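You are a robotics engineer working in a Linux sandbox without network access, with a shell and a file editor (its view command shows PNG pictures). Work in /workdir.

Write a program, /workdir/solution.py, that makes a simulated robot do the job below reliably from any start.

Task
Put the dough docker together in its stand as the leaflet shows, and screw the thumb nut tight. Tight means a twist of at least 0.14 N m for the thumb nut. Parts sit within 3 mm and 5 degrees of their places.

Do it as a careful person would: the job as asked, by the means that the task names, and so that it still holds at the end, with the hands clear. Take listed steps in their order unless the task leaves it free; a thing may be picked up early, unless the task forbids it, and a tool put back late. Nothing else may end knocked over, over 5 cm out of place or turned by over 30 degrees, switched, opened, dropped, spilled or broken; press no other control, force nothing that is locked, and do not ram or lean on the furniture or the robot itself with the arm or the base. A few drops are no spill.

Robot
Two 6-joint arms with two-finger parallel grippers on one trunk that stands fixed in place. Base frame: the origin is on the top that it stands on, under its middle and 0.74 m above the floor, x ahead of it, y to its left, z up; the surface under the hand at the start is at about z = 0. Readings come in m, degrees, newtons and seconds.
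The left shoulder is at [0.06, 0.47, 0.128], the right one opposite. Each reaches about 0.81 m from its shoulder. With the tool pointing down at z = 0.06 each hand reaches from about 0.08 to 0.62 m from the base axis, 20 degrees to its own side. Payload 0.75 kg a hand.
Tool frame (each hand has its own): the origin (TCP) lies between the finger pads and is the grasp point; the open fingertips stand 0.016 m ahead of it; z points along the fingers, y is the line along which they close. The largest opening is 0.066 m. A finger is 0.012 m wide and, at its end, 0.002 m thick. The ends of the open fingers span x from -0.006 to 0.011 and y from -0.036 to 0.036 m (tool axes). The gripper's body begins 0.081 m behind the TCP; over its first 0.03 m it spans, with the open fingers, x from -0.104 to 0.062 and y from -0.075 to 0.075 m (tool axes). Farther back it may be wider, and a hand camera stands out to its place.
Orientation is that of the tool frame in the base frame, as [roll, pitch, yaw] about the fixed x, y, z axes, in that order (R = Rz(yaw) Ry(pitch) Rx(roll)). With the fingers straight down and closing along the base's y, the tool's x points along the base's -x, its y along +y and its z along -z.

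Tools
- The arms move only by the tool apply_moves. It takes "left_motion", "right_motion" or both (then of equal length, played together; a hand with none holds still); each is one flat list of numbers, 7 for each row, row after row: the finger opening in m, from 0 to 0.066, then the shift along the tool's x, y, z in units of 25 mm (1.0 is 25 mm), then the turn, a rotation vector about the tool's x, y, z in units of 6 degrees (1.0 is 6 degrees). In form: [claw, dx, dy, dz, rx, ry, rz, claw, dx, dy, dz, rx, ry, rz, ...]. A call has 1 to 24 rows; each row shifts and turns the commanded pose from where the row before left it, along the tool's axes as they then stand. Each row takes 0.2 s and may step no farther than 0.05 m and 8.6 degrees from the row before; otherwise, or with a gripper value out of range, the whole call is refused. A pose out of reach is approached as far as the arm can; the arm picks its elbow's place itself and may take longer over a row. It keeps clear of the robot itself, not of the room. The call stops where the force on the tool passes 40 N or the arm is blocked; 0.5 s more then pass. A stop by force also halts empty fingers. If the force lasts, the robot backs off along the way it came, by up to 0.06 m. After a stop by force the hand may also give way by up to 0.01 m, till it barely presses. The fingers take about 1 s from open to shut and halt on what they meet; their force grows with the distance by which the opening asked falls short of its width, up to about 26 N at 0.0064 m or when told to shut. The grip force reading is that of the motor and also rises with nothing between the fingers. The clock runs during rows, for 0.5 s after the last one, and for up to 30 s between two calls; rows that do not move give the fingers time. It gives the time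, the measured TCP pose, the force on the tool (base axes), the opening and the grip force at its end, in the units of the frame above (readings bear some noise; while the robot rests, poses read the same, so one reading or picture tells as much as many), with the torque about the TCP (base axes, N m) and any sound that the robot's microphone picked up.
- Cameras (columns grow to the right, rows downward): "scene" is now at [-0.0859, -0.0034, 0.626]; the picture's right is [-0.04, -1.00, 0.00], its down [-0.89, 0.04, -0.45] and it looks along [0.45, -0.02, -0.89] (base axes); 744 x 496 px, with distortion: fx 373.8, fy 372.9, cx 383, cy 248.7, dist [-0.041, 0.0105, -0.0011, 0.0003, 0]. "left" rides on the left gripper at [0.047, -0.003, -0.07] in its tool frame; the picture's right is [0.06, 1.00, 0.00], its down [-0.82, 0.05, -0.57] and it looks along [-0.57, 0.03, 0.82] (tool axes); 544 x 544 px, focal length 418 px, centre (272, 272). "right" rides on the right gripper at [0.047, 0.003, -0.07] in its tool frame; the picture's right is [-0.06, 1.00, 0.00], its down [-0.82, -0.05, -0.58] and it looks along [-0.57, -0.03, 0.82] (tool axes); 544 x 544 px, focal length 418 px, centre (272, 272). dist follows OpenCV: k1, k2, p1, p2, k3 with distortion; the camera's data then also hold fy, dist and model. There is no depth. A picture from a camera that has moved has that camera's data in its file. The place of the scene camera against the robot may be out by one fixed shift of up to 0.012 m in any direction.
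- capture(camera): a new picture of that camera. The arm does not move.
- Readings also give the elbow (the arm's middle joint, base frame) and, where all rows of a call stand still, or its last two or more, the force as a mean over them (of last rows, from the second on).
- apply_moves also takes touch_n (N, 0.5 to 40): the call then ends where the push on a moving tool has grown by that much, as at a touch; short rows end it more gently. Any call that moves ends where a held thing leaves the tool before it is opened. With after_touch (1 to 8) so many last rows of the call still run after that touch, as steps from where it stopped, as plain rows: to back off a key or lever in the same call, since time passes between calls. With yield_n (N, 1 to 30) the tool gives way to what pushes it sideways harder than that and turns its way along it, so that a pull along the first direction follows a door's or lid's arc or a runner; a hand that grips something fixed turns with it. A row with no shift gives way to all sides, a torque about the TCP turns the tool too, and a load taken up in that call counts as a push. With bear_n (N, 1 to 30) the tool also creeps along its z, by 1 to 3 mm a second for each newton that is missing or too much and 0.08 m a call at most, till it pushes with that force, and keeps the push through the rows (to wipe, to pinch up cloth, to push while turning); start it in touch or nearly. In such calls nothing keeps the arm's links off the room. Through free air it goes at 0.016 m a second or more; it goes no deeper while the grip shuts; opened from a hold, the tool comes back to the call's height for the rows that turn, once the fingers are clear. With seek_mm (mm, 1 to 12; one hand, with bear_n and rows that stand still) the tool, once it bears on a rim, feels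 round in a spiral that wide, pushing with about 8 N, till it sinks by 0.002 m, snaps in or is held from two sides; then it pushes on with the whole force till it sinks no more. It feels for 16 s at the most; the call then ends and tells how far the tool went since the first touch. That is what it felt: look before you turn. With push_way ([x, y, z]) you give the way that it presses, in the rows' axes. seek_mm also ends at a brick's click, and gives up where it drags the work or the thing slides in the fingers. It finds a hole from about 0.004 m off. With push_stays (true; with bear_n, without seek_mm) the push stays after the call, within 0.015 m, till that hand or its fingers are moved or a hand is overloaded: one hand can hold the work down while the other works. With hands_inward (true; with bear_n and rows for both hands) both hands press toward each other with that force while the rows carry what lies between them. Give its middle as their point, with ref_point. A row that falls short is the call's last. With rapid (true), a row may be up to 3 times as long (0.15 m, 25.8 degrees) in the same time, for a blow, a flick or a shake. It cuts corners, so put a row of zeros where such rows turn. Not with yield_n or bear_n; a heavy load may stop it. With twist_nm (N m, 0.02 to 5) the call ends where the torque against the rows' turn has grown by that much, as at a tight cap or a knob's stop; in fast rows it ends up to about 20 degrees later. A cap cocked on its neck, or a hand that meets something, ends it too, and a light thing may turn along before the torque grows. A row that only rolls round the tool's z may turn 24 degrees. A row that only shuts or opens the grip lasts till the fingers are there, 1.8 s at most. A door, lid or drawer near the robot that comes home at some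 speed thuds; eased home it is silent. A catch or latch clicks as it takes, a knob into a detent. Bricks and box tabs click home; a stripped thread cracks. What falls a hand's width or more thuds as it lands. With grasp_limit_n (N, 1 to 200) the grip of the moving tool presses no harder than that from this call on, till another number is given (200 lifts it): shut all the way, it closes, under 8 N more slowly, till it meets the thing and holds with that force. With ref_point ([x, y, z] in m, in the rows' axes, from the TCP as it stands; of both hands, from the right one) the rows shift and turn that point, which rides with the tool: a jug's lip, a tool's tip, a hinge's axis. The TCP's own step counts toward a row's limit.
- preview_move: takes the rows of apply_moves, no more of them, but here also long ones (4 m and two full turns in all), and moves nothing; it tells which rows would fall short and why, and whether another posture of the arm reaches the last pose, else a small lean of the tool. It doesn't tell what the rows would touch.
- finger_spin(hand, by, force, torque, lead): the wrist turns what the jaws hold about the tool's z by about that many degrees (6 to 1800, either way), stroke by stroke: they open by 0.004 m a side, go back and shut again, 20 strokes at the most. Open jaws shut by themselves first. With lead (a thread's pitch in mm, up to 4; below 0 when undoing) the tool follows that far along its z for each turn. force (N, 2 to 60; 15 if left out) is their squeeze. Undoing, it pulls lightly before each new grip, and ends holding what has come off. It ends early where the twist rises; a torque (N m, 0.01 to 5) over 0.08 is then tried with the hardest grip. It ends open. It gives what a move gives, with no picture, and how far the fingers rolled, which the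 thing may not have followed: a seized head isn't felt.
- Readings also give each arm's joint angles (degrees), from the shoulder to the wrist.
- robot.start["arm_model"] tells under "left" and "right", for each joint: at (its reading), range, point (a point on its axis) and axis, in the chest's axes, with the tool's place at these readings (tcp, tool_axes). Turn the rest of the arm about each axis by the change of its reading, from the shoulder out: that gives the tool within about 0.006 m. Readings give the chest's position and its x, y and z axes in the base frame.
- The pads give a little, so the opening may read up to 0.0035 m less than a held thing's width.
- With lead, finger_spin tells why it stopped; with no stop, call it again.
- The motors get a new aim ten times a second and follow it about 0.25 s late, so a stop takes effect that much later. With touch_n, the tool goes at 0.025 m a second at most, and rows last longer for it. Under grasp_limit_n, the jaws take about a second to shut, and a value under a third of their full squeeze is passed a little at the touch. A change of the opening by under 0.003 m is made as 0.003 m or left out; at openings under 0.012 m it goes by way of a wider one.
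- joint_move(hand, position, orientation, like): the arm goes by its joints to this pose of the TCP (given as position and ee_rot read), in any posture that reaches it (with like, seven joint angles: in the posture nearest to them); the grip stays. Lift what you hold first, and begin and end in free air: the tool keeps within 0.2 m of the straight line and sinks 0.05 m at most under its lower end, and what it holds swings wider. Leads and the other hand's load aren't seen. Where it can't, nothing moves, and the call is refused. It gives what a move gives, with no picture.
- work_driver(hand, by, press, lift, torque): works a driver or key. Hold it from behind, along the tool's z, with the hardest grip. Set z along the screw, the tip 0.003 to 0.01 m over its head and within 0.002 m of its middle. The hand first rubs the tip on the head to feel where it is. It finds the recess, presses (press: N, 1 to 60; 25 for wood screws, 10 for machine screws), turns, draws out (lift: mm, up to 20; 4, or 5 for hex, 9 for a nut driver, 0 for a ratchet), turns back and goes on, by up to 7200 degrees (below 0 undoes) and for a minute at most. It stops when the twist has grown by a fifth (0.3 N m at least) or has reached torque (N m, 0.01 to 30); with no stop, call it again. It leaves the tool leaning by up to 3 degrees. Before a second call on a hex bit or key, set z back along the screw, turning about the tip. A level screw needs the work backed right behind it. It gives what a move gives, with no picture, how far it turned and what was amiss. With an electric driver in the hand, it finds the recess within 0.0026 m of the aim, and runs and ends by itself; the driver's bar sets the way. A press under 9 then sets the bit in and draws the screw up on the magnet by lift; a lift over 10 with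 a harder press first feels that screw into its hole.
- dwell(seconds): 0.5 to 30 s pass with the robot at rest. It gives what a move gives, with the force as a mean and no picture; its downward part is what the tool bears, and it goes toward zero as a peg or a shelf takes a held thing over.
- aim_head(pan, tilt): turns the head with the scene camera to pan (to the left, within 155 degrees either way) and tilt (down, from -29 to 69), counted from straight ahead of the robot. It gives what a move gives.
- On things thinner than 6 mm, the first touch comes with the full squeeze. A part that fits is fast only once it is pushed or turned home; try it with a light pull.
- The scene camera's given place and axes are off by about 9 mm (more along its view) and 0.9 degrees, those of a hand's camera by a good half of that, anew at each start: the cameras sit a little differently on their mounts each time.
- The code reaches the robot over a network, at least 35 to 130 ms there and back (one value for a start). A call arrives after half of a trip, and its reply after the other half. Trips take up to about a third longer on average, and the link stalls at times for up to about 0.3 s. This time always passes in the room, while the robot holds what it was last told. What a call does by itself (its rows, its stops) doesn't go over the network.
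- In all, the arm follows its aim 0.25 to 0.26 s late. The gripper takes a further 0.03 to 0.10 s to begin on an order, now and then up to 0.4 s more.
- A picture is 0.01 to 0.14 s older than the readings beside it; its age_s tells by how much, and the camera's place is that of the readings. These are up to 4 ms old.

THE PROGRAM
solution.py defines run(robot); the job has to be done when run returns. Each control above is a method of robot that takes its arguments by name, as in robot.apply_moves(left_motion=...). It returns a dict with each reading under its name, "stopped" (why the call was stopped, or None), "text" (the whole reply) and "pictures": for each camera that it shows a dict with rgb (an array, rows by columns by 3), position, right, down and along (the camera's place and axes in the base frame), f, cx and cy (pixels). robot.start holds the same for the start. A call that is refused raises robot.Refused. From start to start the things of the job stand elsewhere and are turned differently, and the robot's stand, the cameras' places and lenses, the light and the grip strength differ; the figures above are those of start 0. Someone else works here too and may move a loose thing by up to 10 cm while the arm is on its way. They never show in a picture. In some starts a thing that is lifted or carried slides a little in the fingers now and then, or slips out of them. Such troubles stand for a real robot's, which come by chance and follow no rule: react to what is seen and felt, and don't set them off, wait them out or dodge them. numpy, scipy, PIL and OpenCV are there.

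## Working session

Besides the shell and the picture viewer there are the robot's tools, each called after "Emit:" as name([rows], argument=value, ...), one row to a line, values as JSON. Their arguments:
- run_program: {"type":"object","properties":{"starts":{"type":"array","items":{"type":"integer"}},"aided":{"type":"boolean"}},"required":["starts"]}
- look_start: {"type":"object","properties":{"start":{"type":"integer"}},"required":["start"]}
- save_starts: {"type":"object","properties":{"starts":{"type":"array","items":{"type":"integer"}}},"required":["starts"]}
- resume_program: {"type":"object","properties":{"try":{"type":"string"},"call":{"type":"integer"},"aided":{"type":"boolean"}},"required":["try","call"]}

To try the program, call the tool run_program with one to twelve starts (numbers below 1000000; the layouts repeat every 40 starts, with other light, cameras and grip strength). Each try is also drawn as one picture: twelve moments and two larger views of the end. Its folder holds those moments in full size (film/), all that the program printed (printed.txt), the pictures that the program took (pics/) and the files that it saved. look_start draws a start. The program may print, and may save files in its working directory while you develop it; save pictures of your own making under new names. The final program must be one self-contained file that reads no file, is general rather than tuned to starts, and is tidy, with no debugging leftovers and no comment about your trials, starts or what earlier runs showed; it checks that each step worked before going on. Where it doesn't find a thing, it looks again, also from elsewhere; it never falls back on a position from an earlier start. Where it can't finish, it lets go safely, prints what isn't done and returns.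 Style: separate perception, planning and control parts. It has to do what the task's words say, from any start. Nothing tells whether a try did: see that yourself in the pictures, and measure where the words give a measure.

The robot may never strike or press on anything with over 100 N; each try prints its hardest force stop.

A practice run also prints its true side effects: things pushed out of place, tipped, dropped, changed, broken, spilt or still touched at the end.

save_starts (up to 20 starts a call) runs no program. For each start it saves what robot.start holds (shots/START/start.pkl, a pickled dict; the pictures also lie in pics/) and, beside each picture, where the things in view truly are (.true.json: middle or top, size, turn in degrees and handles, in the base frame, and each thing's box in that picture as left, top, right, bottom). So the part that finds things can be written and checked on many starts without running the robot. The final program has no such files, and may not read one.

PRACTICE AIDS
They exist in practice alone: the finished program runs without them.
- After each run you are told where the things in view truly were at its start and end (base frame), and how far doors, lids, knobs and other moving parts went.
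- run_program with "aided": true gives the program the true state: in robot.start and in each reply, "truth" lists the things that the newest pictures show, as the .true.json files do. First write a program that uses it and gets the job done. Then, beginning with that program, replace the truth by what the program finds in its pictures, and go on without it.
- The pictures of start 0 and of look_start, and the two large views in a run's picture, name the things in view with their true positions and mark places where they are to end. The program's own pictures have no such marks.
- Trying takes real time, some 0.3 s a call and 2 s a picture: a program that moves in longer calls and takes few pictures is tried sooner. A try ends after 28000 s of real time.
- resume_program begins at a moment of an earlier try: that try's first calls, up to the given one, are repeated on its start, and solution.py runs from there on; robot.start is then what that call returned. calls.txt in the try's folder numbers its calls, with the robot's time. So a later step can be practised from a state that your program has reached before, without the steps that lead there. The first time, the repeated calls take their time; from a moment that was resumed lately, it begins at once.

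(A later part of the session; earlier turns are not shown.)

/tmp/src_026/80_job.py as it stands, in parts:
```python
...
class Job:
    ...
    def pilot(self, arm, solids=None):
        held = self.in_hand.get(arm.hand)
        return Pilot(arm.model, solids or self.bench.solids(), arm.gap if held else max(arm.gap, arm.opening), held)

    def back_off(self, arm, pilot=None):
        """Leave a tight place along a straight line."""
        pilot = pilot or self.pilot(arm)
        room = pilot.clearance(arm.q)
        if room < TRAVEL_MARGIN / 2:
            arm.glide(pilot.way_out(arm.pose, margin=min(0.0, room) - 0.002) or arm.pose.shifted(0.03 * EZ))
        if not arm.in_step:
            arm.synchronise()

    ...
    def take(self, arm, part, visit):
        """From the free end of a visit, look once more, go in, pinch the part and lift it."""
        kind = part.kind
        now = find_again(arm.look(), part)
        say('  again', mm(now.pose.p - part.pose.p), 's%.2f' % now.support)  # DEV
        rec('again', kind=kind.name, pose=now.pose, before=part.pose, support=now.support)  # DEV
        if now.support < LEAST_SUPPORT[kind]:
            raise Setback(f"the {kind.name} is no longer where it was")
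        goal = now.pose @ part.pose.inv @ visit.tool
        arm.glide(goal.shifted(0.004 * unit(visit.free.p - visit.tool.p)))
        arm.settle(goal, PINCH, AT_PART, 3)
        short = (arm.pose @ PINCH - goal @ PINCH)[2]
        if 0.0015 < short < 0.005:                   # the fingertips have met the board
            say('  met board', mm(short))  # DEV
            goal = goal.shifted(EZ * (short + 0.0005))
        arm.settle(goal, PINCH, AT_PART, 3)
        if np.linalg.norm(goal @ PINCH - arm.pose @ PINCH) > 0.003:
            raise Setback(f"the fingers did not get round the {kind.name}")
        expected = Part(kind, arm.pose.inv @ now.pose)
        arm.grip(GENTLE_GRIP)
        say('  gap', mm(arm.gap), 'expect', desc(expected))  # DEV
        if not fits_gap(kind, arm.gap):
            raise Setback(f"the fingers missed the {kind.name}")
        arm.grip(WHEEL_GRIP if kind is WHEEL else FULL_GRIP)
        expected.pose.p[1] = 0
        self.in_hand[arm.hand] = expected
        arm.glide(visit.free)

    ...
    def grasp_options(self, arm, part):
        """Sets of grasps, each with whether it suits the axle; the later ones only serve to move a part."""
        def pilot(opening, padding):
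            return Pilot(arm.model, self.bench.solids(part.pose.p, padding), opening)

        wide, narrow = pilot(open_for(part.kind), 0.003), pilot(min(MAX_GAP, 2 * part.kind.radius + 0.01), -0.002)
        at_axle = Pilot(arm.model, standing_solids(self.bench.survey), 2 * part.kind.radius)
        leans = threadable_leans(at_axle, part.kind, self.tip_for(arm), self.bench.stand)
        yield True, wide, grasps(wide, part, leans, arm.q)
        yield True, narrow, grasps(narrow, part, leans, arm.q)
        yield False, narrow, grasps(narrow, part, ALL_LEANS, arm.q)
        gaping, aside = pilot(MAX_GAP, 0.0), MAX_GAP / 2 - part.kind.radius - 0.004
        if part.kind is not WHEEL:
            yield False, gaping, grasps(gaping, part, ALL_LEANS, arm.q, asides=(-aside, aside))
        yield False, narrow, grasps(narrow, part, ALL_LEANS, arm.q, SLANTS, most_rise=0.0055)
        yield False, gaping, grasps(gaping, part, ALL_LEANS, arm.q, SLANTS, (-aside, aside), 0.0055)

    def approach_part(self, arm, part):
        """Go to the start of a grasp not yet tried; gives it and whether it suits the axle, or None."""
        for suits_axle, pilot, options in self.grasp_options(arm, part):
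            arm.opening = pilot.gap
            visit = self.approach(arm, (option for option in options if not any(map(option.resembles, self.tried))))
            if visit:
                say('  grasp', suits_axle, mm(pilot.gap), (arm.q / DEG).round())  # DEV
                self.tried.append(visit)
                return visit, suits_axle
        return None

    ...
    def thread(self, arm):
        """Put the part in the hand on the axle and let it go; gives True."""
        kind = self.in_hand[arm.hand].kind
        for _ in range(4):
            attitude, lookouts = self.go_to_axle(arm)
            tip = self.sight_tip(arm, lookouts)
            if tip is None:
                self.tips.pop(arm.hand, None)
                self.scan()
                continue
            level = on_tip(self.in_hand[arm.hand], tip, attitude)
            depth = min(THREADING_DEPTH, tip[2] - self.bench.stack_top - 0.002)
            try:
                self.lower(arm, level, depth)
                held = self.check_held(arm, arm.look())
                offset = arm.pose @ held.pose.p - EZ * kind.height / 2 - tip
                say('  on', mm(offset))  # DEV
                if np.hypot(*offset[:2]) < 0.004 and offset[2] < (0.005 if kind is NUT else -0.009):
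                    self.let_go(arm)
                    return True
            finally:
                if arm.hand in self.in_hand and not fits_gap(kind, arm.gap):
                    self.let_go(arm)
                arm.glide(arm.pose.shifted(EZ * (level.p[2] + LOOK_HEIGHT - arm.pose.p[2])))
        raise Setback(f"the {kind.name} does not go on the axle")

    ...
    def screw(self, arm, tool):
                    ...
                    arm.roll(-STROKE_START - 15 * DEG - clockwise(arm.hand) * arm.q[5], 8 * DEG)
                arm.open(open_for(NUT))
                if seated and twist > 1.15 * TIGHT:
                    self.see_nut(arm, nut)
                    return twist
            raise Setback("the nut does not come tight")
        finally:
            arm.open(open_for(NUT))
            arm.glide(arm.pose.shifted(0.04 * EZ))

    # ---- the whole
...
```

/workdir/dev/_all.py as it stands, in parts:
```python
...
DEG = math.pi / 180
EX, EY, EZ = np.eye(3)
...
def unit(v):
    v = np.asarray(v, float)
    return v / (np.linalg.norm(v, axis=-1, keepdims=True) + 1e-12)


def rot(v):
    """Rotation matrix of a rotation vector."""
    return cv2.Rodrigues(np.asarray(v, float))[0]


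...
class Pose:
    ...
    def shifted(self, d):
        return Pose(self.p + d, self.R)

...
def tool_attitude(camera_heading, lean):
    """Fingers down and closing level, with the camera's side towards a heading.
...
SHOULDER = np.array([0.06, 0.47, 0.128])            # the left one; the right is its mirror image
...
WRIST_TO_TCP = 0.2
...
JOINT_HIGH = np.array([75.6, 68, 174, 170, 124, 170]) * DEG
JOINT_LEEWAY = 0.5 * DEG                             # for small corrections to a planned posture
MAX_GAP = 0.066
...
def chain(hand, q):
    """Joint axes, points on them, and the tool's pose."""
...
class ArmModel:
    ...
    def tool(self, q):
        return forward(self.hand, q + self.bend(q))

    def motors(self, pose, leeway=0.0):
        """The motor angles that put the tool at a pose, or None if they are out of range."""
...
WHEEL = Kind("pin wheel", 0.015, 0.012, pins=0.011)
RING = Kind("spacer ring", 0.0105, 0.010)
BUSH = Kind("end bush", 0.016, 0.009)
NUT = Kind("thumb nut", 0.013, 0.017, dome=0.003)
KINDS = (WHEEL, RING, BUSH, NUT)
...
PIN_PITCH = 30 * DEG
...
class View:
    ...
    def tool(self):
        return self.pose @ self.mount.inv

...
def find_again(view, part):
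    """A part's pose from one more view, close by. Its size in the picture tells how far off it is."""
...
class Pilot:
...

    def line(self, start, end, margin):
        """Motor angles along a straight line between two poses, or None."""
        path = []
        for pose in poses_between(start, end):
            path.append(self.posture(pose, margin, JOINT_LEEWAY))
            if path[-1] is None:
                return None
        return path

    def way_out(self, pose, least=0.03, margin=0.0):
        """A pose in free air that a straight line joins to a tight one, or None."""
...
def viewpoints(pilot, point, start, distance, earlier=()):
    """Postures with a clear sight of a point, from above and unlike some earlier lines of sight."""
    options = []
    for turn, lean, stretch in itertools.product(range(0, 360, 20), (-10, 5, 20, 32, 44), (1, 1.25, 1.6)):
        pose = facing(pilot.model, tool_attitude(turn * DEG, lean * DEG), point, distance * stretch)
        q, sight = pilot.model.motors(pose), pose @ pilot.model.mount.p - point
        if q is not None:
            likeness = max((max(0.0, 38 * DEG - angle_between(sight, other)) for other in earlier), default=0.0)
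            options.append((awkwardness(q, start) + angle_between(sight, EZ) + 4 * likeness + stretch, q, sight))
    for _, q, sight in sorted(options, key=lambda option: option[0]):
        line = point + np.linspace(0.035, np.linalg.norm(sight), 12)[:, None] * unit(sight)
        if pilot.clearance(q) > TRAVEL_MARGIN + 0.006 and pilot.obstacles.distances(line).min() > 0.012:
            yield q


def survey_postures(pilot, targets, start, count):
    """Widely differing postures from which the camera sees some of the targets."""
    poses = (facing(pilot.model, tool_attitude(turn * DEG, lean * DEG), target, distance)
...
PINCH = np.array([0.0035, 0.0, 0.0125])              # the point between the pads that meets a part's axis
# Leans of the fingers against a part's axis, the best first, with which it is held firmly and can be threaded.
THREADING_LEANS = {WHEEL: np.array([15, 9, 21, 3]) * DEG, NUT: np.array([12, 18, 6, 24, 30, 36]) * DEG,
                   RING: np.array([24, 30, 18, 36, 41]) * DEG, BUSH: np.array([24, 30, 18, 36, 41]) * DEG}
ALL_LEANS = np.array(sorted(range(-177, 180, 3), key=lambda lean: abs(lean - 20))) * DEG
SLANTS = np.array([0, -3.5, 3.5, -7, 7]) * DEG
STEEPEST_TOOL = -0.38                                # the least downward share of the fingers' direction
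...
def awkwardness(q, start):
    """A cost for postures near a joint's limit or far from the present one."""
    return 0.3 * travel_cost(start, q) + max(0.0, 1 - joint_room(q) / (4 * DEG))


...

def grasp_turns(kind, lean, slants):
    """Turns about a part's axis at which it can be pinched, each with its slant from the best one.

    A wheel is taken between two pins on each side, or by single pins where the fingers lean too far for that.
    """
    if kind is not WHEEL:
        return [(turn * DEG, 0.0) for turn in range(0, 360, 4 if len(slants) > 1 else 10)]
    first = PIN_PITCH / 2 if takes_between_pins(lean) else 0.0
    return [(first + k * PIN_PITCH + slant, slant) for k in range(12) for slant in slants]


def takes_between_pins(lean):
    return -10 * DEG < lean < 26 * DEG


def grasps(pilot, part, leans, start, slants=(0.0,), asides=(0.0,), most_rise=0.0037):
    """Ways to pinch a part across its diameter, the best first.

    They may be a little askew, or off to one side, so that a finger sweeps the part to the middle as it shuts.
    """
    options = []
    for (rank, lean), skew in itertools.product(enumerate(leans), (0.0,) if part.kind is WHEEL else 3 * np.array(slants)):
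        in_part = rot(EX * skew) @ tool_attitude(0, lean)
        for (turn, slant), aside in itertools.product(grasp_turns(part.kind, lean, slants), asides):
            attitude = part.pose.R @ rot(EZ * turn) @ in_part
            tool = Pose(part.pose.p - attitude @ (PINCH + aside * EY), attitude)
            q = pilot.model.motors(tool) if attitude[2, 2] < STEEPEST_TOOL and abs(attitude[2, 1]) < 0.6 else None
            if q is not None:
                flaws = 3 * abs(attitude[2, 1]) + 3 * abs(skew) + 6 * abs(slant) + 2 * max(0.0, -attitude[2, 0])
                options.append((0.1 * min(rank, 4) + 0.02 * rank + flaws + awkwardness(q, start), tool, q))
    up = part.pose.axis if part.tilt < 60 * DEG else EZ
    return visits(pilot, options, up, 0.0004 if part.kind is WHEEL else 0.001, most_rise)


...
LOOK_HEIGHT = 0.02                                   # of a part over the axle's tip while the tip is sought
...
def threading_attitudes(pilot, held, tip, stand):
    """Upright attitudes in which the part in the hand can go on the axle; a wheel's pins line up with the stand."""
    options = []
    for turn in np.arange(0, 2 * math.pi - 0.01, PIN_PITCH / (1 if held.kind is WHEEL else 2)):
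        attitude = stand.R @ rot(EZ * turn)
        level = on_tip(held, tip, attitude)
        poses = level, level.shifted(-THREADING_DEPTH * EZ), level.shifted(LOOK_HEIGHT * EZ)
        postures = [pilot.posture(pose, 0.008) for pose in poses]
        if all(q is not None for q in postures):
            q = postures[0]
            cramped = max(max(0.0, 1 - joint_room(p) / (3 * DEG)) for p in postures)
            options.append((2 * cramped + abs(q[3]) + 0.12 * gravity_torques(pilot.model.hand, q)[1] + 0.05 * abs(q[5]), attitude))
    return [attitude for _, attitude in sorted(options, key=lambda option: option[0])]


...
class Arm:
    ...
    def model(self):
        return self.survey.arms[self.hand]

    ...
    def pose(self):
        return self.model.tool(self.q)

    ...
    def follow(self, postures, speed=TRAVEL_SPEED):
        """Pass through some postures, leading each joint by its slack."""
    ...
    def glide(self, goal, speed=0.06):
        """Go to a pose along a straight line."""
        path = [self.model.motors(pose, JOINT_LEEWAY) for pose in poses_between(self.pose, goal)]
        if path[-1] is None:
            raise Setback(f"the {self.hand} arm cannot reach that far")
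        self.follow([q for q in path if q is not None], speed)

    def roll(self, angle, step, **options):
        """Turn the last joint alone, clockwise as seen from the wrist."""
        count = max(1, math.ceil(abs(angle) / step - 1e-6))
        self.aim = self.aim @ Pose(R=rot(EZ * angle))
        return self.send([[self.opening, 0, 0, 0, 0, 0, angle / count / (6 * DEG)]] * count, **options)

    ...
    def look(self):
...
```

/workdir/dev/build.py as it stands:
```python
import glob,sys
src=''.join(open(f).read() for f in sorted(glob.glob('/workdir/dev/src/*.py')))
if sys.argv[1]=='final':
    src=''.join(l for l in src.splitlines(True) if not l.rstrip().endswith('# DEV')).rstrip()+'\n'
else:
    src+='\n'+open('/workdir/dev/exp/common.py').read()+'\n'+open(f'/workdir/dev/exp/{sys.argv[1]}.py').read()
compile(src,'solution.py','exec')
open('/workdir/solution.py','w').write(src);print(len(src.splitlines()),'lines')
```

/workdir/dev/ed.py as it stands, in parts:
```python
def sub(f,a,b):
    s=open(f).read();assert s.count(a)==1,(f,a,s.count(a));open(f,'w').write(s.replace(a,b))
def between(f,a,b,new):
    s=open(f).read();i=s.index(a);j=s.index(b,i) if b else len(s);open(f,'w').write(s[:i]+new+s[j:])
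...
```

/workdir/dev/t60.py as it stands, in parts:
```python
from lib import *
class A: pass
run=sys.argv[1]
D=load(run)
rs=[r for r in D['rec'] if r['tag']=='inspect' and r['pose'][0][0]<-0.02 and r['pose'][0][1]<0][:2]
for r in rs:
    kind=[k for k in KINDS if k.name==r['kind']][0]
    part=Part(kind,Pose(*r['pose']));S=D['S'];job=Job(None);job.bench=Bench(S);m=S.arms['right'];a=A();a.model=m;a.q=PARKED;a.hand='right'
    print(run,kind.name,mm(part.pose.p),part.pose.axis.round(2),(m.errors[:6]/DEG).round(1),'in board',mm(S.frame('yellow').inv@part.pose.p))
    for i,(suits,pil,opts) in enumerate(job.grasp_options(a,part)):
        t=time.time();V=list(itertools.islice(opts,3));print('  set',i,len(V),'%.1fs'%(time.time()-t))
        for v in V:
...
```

```bash
cd /workdir/dev; cat > x1.py <<'EOF'
from ed import *
sub(G,'''THREADING_LEANS = {WHEEL: np.array([15, 9, 21, 3]) * DEG, NUT: np.array([12, 18, 6, 24, 30, 36]) * DEG,
                   RING: np.array([24, 30, 18, 36, 41]) * DEG, BUSH: np.array([24, 30, 18, 36, 41]) * DEG}
''','''THREADING_LEANS = {kind: np.array([15, 9, 21, 3] if kind is WHEEL else [24, 30, 18, 36, 41]) * DEG for kind in KINDS}
''')
sub(G,'''            options.append((2 * cramped + abs(q[3]) +''','''            stretched = max(0.0, 55 * DEG - q[2])
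            options.append((2 * cramped + 2 * stretched + abs(q[3]) +''')
sub(G,''' + 0.05 * abs(q[5]), attitude))''','''
                            + 0.05 * abs(q[5]), attitude))''')
sub(C,'''    def roll(self, angle''','''    def rise(self, height):
        """Lift the tool straight up, or by the shoulder alone where the arm is too short for that."""
        goal = self.pose.shifted(height * EZ)
        if self.model.motors(goal, JOINT_LEEWAY) is not None:
            self.glide(goal)
        else:
            reach = np.hypot(*(goal.p - chain(self.hand, self.q)[1][0])[:2])
            self.follow([self.q - np.r_[0, height / reach, 0, 0, 0, 0]], 0.06)

    def roll(self, angle''')
sub(J,'''            arm.glide(pilot.way_out(arm.pose, margin=min(0.0, room) - 0.002) or arm.pose.shifted(0.03 * EZ))
''','''            free = pilot.way_out(arm.pose, margin=min(0.0, room) - 0.002)
            if free:
                arm.glide(free)
            else:
                arm.rise(0.03)
''')
sub(J,'''arm.glide(arm.pose.shifted(EZ * (level.p[2] + LOOK_HEIGHT - arm.pose.p[2])))''','''arm.rise(level.p[2] + LOOK_HEIGHT - arm.pose.p[2])''')
sub(J,'''            arm.glide(arm.pose.shifted(0.04 * EZ))
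''','''            arm.rise(0.04)
''')
between(J,'''        yield False, narrow, grasps(narrow, part, ALL_LEANS, arm.q)
''','''    def approach_part''','''        widest = MAX_GAP / 2 - part.kind.radius - 0.004
        for aside in (a for a in (0.0, 0.004, 0.008, 0.013, 0.018) if a < widest + 0.001):
            fitting = pilot(min(MAX_GAP, 2 * (part.kind.radius + aside) + 0.01), -0.001)
            yield False, fitting, grasps(fitting, part, ALL_LEANS, arm.q, asides={-aside, aside})
            yield False, fitting, grasps(fitting, part, ALL_LEANS, arm.q, SLANTS, {-aside, aside}, 0.0055)

''')
sub(J,'''        kind = part.kind
        now = find_again(arm.look(), part)
''','''        kind, outwards = part.kind, unit(visit.free.p - visit.tool.p)
        if np.linalg.norm(visit.free.p - visit.tool.p) > 0.035:
            arm.glide(visit.tool.shifted(0.03 * outwards))
        now = find_again(arm.look(), part)
''')
sub(J,"0.004 * unit(visit.free.p - visit.tool.p)","0.004 * outwards")
EOF
PYTHONPATH=. python3 x1.py; grep -n -A16 "def grasp_options" src/80_job.py; python3 t60.py ../runs/026_start375 | cut -c1-150; cat ed.py
```

```text
226:    def grasp_options(self, arm, part):
227-        """Sets of grasps, each with whether it suits the axle; the later ones only serve to move a part."""
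228-        def pilot(opening, padding):
229-            return Pilot(arm.model, self.bench.solids(part.pose.p, padding), opening)
230-
231-        wide, narrow = pilot(open_for(part.kind), 0.003), pilot(min(MAX_GAP, 2 * part.kind.radius + 0.01), -0.002)
232-        at_axle = Pilot(arm.model, standing_solids(self.bench.survey), 2 * part.kind.radius)
233-        leans = threadable_leans(at_axle, part.kind, self.tip_for(arm), self.bench.stand)
234-        yield True, wide, grasps(wide, part, leans, arm.q)
235-        yield True, narrow, grasps(narrow, part, leans, arm.q)
236-        widest = MAX_GAP / 2 - part.kind.radius - 0.004
237-        for aside in (a for a in (0.0, 0.004, 0.008, 0.013, 0.018) if a < widest + 0.001):
238-            fitting = pilot(min(MAX_GAP, 2 * (part.kind.radius + aside) + 0.01), -0.001)
239-            yield False, fitting, grasps(fitting, part, ALL_LEANS, arm.q, asides={-aside, aside})
240-            yield False, fitting, grasps(fitting, part, ALL_LEANS, arm.q, SLANTS, {-aside, aside}, 0.0055)
241-
242-    def approach_part(self, arm, part):
../runs/026_start375 spacer ring [ -33.2 -306.2    9.9] [-0.61 -0.18  0.77] [-1.2  0.9  0.   1.   0.5 -3.1] in board [-145.8  -67.5    9.9]
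  set 0 0 0.0s
  set 1 0 0.0s
  set 2 1 0.0s
       [  75.1    5.5  148.9   43.6   66.9 -153.8] -1.0 x_up -0.77 y_up 0.01 p[ 4.1 -0.  12.5] lean -90.0 roll 0.0 s0.00
  set 3 3 0.2s
       [  75.1    5.5  148.9   43.6   66.9 -153.8] -1.0 x_up -0.77 y_up 0.01 p[ 4.1 -0.  12.5] lean -90.0 roll 0.0 s0.00
       [  75.4    5.1  148.9   43.8   67.  -142.8] -1.3 x_up -0.76 y_up 0.15 p[ 6.3 -0.5 12.5] lean -90.0 roll 10.5 s0.00
       [  75.2    5.1  149.1   43.7   67.  -164.1] -3.9 x_up -0.76 y_up -0.13 p[ 5.5  0.4 12.5] lean -90.0 roll -10.5 s0.00
  set 4 0 0.0s
  set 5 0 0.3s
  set 6 0 0.0s
  set 7 2 0.3s
       [  74.1    4.8  150.1   47.1   65.4 -156.1] -0.9 x_up -0.77 y_up -0.04 p[ 4.4  8.  12.5] lean -90.0 roll 0.0 s0.00
       [  74.3    4.6  150.    47.2   65.4 -145.4] -0.9 x_up -0.77 y_up 0.10 p[ 6.6  7.4 12.5] lean -90.0 roll 10.5 s0.00
  set 8 0 0.0s
  set 9 3 0.3s
       [  74.7    5.3  149.2   47.5   65.4 -155.6] 4.0 x_up -0.77 y_up -0.04 p[ 4.1 13.  12.5] lean -90.0 roll 0.0 s0.00
       [ 75.2  -0.2 152.7  48.7  59.3  25.8] -4.2 x_up 0.70 y_up 0.08 p[  1.4 -13.   12.7] lean 84.0 roll -0.0 s0.00
       [ 75.5   0.3 152.1  47.7  59.8  37. ] -3.2 x_up 0.71 y_up -0.06 p[ -0.6 -12.2  12.9] lean 84.0 roll -10.5 s0.00
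  set 10 3 0.0s
       [ 74.8  -0.5 153.1  50.6  58.7  24.7] -2.8 x_up 0.70 y_up 0.10 p[  1.3 -18.   12.7] lean 84.0 roll -0.0 s0.00
       [  72.2    3.6  152.1   52.2   63.5 -160.1] -1.7 x_up -0.77 y_up -0.10 p[ 4.3 18.  12.5] lean -90.0 roll -0.0 s0.00
       [  73.8    1.   152.7   51.6   61.3 -157.4] -2.7 x_up -0.74 y_up -0.10 p[ 3.5 18.  12.5] lean -87.0 roll -0.0 s0.00
  set 11 3 0.3s
       [  75.3    5.8  148.3   47.8   65.5 -155.1] 8.8 x_up -0.77 y_up -0.04 p[ 3.9 18.  12.5] lean -90.0 roll 0.0 s0.00
       [  73.2    4.3  150.8   50.7   64.1 -158.4] 1.7 x_up -0.77 y_up -0.08 p[ 4.1 18.  12.5] lean -90.0 roll 0.0 s0.00
       [  75.5    5.6  148.3   47.9   65.5 -144.3] 8.5 x_up -0.77 y_up 0.10 p[ 8.2 17.1 12.5] lean -90.0 roll 10.5 s0.00
../runs/026_start375 spacer ring [ -46.  -281.5    5. ] [-0. -0.  1.] [-1.2  0.9  0.   1.   0.5 -3.1] in board [-158.8  -42.9    5. ]
  set 0 0 0.0s
  set 1 0 0.0s
  set 2 0 0.0s
  set 3 0 0.2s
  set 4 0 0.0s
  set 5 0 0.4s
  set 6 0 0.0s
  set 7 0 0.4s
  set 8 0 0.0s
  set 9 0 0.4s
  set 10 1 0.0s
       [  75.6   -0.2  155.7   64.3   54.5 -147. ] 2.0 x_up -0.74 y_up -0.00 p[ 6.2 18.  14.9] lean -48.0 roll -0.0 s0.00
  set 11 1 0.4s
       [  75.2   -0.9  156.7   65.8   53.8 -147. ] -1.0 x_up -0.74 y_up -0.00 p[ 6.3 18.  15. ] lean -48.0 roll -0.0 s0.00
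def sub(f,a,b):
    s=open(f).read();assert s.count(a)==1,(f,a,s.count(a));open(f,'w').write(s.replace(a,b))
def between(f,a,b,new):
    s=open(f).read();i=s.index(a);j=s.index(b,i) if b else len(s);open(f,'w').write(s[:i]+new+s[j:])
K='src/20_kinematics.py';PL='src/60_planning.py';G='src/65_grasps.py';J='src/80_job.py';P='src/55_poses.py';C='src/70_control.py';T='src/30_things.py';S='src/45_survey.py';PA='src/50_parts.py';V='src/40_views.py'
```

```bash
cd /workdir/dev; sed -n 1,98p src/10_geometry.py
```

```text
import itertools
import math

import cv2
import numpy as np
from scipy.spatial.transform import Rotation

MM = 0.001
DEG = math.pi / 180
EX, EY, EZ = np.eye(3)


# =============================================================================
# Geometry
# =============================================================================

def unit(v):
    v = np.asarray(v, float)
    return v / (np.linalg.norm(v, axis=-1, keepdims=True) + 1e-12)


def rot(v):
    """Rotation matrix of a rotation vector."""
    return cv2.Rodrigues(np.asarray(v, float))[0]


def rotvec(R):
    return Rotation.from_matrix(R).as_rotvec()


def angle_between(a, b):
    return math.acos(np.clip(unit(a) @ unit(b), -1, 1))


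def heading(angle):
    return np.array([math.cos(angle), math.sin(angle), 0.0])


def wrap(angle, period=2 * math.pi):
    return (angle + period / 2) % period - period / 2


def turn_onto(a, b):
    """The smallest rotation that takes direction a to direction b."""
    return rot(unit(np.cross(a, b)) * angle_between(a, b))


class Pose:
    """A rigid frame. `a @ b` chains frames, `a @ points` maps points out of a."""

    def __init__(self, p=(0, 0, 0), R=None):
        self.p = np.array(p, float)
        self.R = np.eye(3) if R is None else R

    def __matmul__(self, other):
        if isinstance(other, Pose):
            return Pose(self.p + self.R @ other.p, self.R @ other.R)
        return np.asarray(other, float) @ self.R.T + self.p

    @property
    def inv(self):
        return Pose(-self.R.T @ self.p, self.R.T)

    @property
    def axis(self):
        return self.R[:, 2]

    def shifted(self, d):
        return Pose(self.p + d, self.R)

    def nudged(self, x):
        """Turned by x[:3] about its own origin and shifted by x[3:], in the outer axes."""
        return Pose(self.p + x[3:], rot(x[:3]) @ self.R)


def flat_pose(x, y, yaw, z=0.0):
    return Pose((x, y, z), rot(EZ * yaw))


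def tool_attitude(camera_heading, lean):
    """Fingers down and closing level, with the camera's side towards a heading.

    A positive lean swings the fingers towards the camera's side, which brings
    the camera over the fingertips.
    """
    return rot(EZ * camera_heading) @ np.diag([1.0, -1.0, -1.0]) @ rot(EY * lean)


def least_squares_step(residuals, x, prior_sigma, prior_mean=0.0, scale=1.0):
    """One robust Gauss-Newton step on pixel residuals, with Gaussian priors."""
    r = residuals(x)
    J = np.array([(residuals(x + d) - r) / 1e-6 for d in np.eye(len(x)) * 1e-6]).T
    weight = 1 / (1 + (r / scale) ** 2) / scale ** 2
    prior = 1 / np.asarray(prior_sigma, float) ** 2
    H = J.T @ (J * weight[:, None]) + np.diag(prior)
    return x - np.linalg.solve(H, J.T @ (weight * r) + prior * (x - prior_mean))
```

```bash
cd /workdir/dev; cat > x1.py <<'EOF'
from ed import *
sub(PL,'''    def line(self, start''','''    def might_reach(self, places, attitudes, rise):
        """A quick test of many tool poses: within the first joint's range, and over the table once risen so far."""
        x, y, _ = (places - WRIST_TO_TCP * attitudes[:, :, 2]).T * np.c_[[1, 1 if self.model.hand == "left" else -1, 1]]
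        swivels = np.arctan2(SHOULDER[1] - y, x - SHOULDER[0]) - self.model.errors[0]
        lowest = places[:, 2] + np.min(attitudes[:, 2] @ self.gripper[:, :3].T - self.gripper[:, 3], axis=1)
        return (swivels < JOINT_HIGH[0]) & (lowest > -rise)

    def line(self, start''')
between(G,'def grasp_turns','def takes_between_pins','''def grasp_turns(kind, lean, slants):
    """Turns about a part's axis at which it can be pinched, and their slants from the best ones.

    A wheel is taken between two pins on each side, or by single pins where the fingers lean too far for that.
    """
    if kind is not WHEEL:
        turns = np.arange(0, 360, 1.5 if len(slants) > 1 else 10) * DEG
        return turns, np.zeros_like(turns)
    first = PIN_PITCH / 2 if takes_between_pins(lean) else 0.0
    return first + np.repeat(np.arange(12) * PIN_PITCH, len(slants)) + np.tile(slants, 12), np.tile(slants, 12)


''')
between(G,'''    options = []
    for (rank, lean), skew in''','''    up = part.pose.axis if''','''    options = []
    skews = (0.0,) if part.kind is WHEEL else 3 * np.array(slants)
    for (rank, lean), skew, aside in itertools.product(enumerate(leans), skews, asides):
        turns, askew = grasp_turns(part.kind, lean, slants)
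        about_axis = Rotation.from_rotvec(np.outer(turns, EZ)).as_matrix()
        attitudes = part.pose.R @ about_axis @ rot(EX * skew) @ tool_attitude(0, lean)
        places = part.pose.p - attitudes @ (PINCH + aside * EY)
        likely = (attitudes[:, 2, 2] < STEEPEST_TOOL) & (np.abs(attitudes[:, 2, 1]) < 0.6)
        likely &= pilot.might_reach(places, attitudes, most_rise)
        for tool, slant in zip(map(Pose, places[likely], attitudes[likely]), askew[likely]):
            q = pilot.model.motors(tool)
            if q is not None:
                flaws = 3 * abs(tool.R[2, 1]) + 3 * abs(skew) + 6 * abs(slant) + 2 * max(0.0, -tool.R[2, 0])
                options.append((0.1 * min(rank, 4) + 0.02 * rank + flaws + awkwardness(q, start), tool, q))
''')
EOF
PYTHONPATH=. python3 x1.py; sed -i 's/^    for i,(suits,pil,opts) in enumerate(job.grasp_options(a,part)):/    t=time.time()\n&/; s/        t=time.time();V=list(itertools.islice(opts,3));print(\(.*\))$/        V=list(itertools.islice(opts,3));print(\1);t=time.time()/' t60.py; python3 t60.py ../runs/026_start375 | cut -c1-150
```

```text
../runs/026_start375 spacer ring [ -33.2 -306.2    9.9] [-0.61 -0.18  0.77] [-1.2  0.9  0.   1.   0.5 -3.1] in board [-145.8  -67.5    9.9]
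  set 0 0 0.1s
  set 1 0 0.0s
  set 2 1 0.0s
       [  75.1    5.5  148.9   43.6   66.9 -153.8] -1.0 x_up -0.77 y_up 0.01 p[ 4.1  0.  12.5] lean -90.0 roll -0.0 s0.00
  set 3 2 0.7s
       [  74.8    5.4  149.2   44.    66.6 -154.2] -2.0 x_up -0.77 y_up 0.00 p[ 4.   0.  12.5] lean -90.0 roll 0.0 s0.00
       [  75.2    4.8  149.3   44.2   66.9 -143.2] -2.3 x_up -0.76 y_up 0.14 p[ 6.5 -0.6 12.5] lean -90.0 roll 10.5 s0.00
  set 4 0 0.0s
  set 5 3 1.2s
       [  75.3    5.8  148.5   44.3   66.7 -153.8] 1.8 x_up -0.77 y_up 0.00 p[ 4.   4.  12.5] lean -90.0 roll 0.0 s0.00
       [  74.6    5.2  149.5   45.4   66.1 -154.9] -1.0 x_up -0.77 y_up -0.02 p[ 4.2  4.  12.5] lean -90.0 roll 0.0 s0.00
       [  75.     5.5  149.    42.6   67.3 -153.4] -2.7 x_up -0.77 y_up 0.02 p[ 4.2 -4.  12.5] lean -90.0 roll 0.0 s0.00
  set 6 0 0.0s
  set 7 3 1.0s
       [  75.1    5.6  148.8   45.7   66.1 -154.5] 2.8 x_up -0.77 y_up -0.02 p[ 4.1  8.  12.5] lean -90.0 roll 0.0 s0.00
       [  74.3    5.   149.8   46.7   65.6 -155.7] 0.0 x_up -0.77 y_up -0.03 p[ 4.3  8.  12.5] lean -90.0 roll 0.0 s0.00
       [  75.3    5.3  148.8   45.8   66.2 -143.8] 2.7 x_up -0.76 y_up 0.13 p[ 6.8  7.4 12.5] lean -90.0 roll 10.5 s0.00
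  set 8 0 0.0s
  set 9 3 1.0s
       [  75.     5.5  148.9   47.1   65.6 -155.2] 4.9 x_up -0.77 y_up -0.03 p[ 4.1 13.  12.5] lean -90.0 roll 0.0 s0.00
       [ 75.2  -0.2 152.7  48.7  59.3  25.8] -4.2 x_up 0.70 y_up 0.08 p[  1.4 -13.   12.7] lean 84.0 roll -0.0 s0.00
       [  74.2    4.9  149.8   48.2   65.1 -156.4] 2.2 x_up -0.77 y_up -0.05 p[ 4.2 13.  12.5] lean -90.0 roll 0.0 s0.00
  set 10 3 0.0s
       [ 74.8  -0.5 153.1  50.6  58.7  24.7] -2.8 x_up 0.70 y_up 0.10 p[  1.3 -18.   12.7] lean 84.0 roll -0.0 s0.00
       [  72.2    3.6  152.1   52.2   63.5 -160.1] -1.7 x_up -0.77 y_up -0.10 p[ 4.3 18.  12.5] lean -90.0 roll 0.0 s0.00
       [  73.8    1.   152.7   51.6   61.3 -157.4] -2.7 x_up -0.74 y_up -0.10 p[ 3.5 18.  12.5] lean -87.0 roll 0.0 s0.00
  set 11 3 1.0s
       [ 75.3   0.3 152.2  49.2  59.3  36.2] -1.0 x_up 0.71 y_up -0.04 p[ -0.9 -17.2  13. ] lean 84.0 roll -10.5 s0.00
       [  74.8    5.4  148.9   48.5   65.1 -155.9] 7.0 x_up -0.77 y_up -0.05 p[ 3.9 18.  12.5] lean -90.0 roll 0.0 s0.00
       [ 75.   -0.3 152.8  50.1  58.8  25.1] -1.9 x_up 0.70 y_up 0.10 p[  1.5 -18.   12.7] lean 84.0 roll -0.0 s0.00
../runs/026_start375 spacer ring [ -46.  -281.5    5. ] [-0. -0.  1.] [-1.2  0.9  0.   1.   0.5 -3.1] in board [-158.8  -42.9    5. ]
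  set 0 0 0.1s
  set 1 0 0.0s
  set 2 0 0.0s
  set 3 0 0.3s
  set 4 0 0.0s
  set 5 0 0.6s
  set 6 0 0.0s
  set 7 0 0.6s
  set 8 0 0.0s
  set 9 0 0.6s
  set 10 1 0.0s
       [  75.6   -0.2  155.7   64.3   54.5 -147. ] 2.0 x_up -0.74 y_up -0.00 p[ 6.2 18.  14.9] lean -48.0 roll -0.0 s0.00
  set 11 3 0.6s
       [  75.5   -0.4  155.9   64.6   54.3 -146.9] 1.3 x_up -0.74 y_up -0.00 p[ 6.3 18.  15. ] lean -48.0 roll -0.0 s0.00
       [  75.2   -0.9  156.7   65.8   53.8 -147. ] -1.0 x_up -0.74 y_up -0.00 p[ 6.3 18.  15. ] lean -48.0 roll -0.0 s0.00
       [  75.    -1.5  157.5   67.    53.2 -147. ] -3.1 x_up -0.74 y_up -0.00 p[ 6.3 18.  15. ] lean -48.0 roll -0.0 s0.00
```

```bash
cd /workdir/dev; cat > x1.py <<'EOF'
from ed import *
sub(J,'''        for aside in (a for a in (0.0, 0.004, 0.008, 0.013, 0.018) if a < widest + 0.001):
            fitting = pilot(min(MAX_GAP, 2 * (part.kind.radius + aside) + 0.01), -0.001)
''','''        for aside in sorted({min(aside, widest) for aside in (0.0, 0.004, 0.008, 0.013, 0.018)}):
            fitting = pilot(min(MAX_GAP, 2 * (part.kind.radius + aside) + 0.01), -0.002)
''')
EOF
PYTHONPATH=. python3 x1.py; python3 build.py dev; rm -rf /tmp/src_028; cp -r src /tmp/src_028
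```

```text
2224 lines
```

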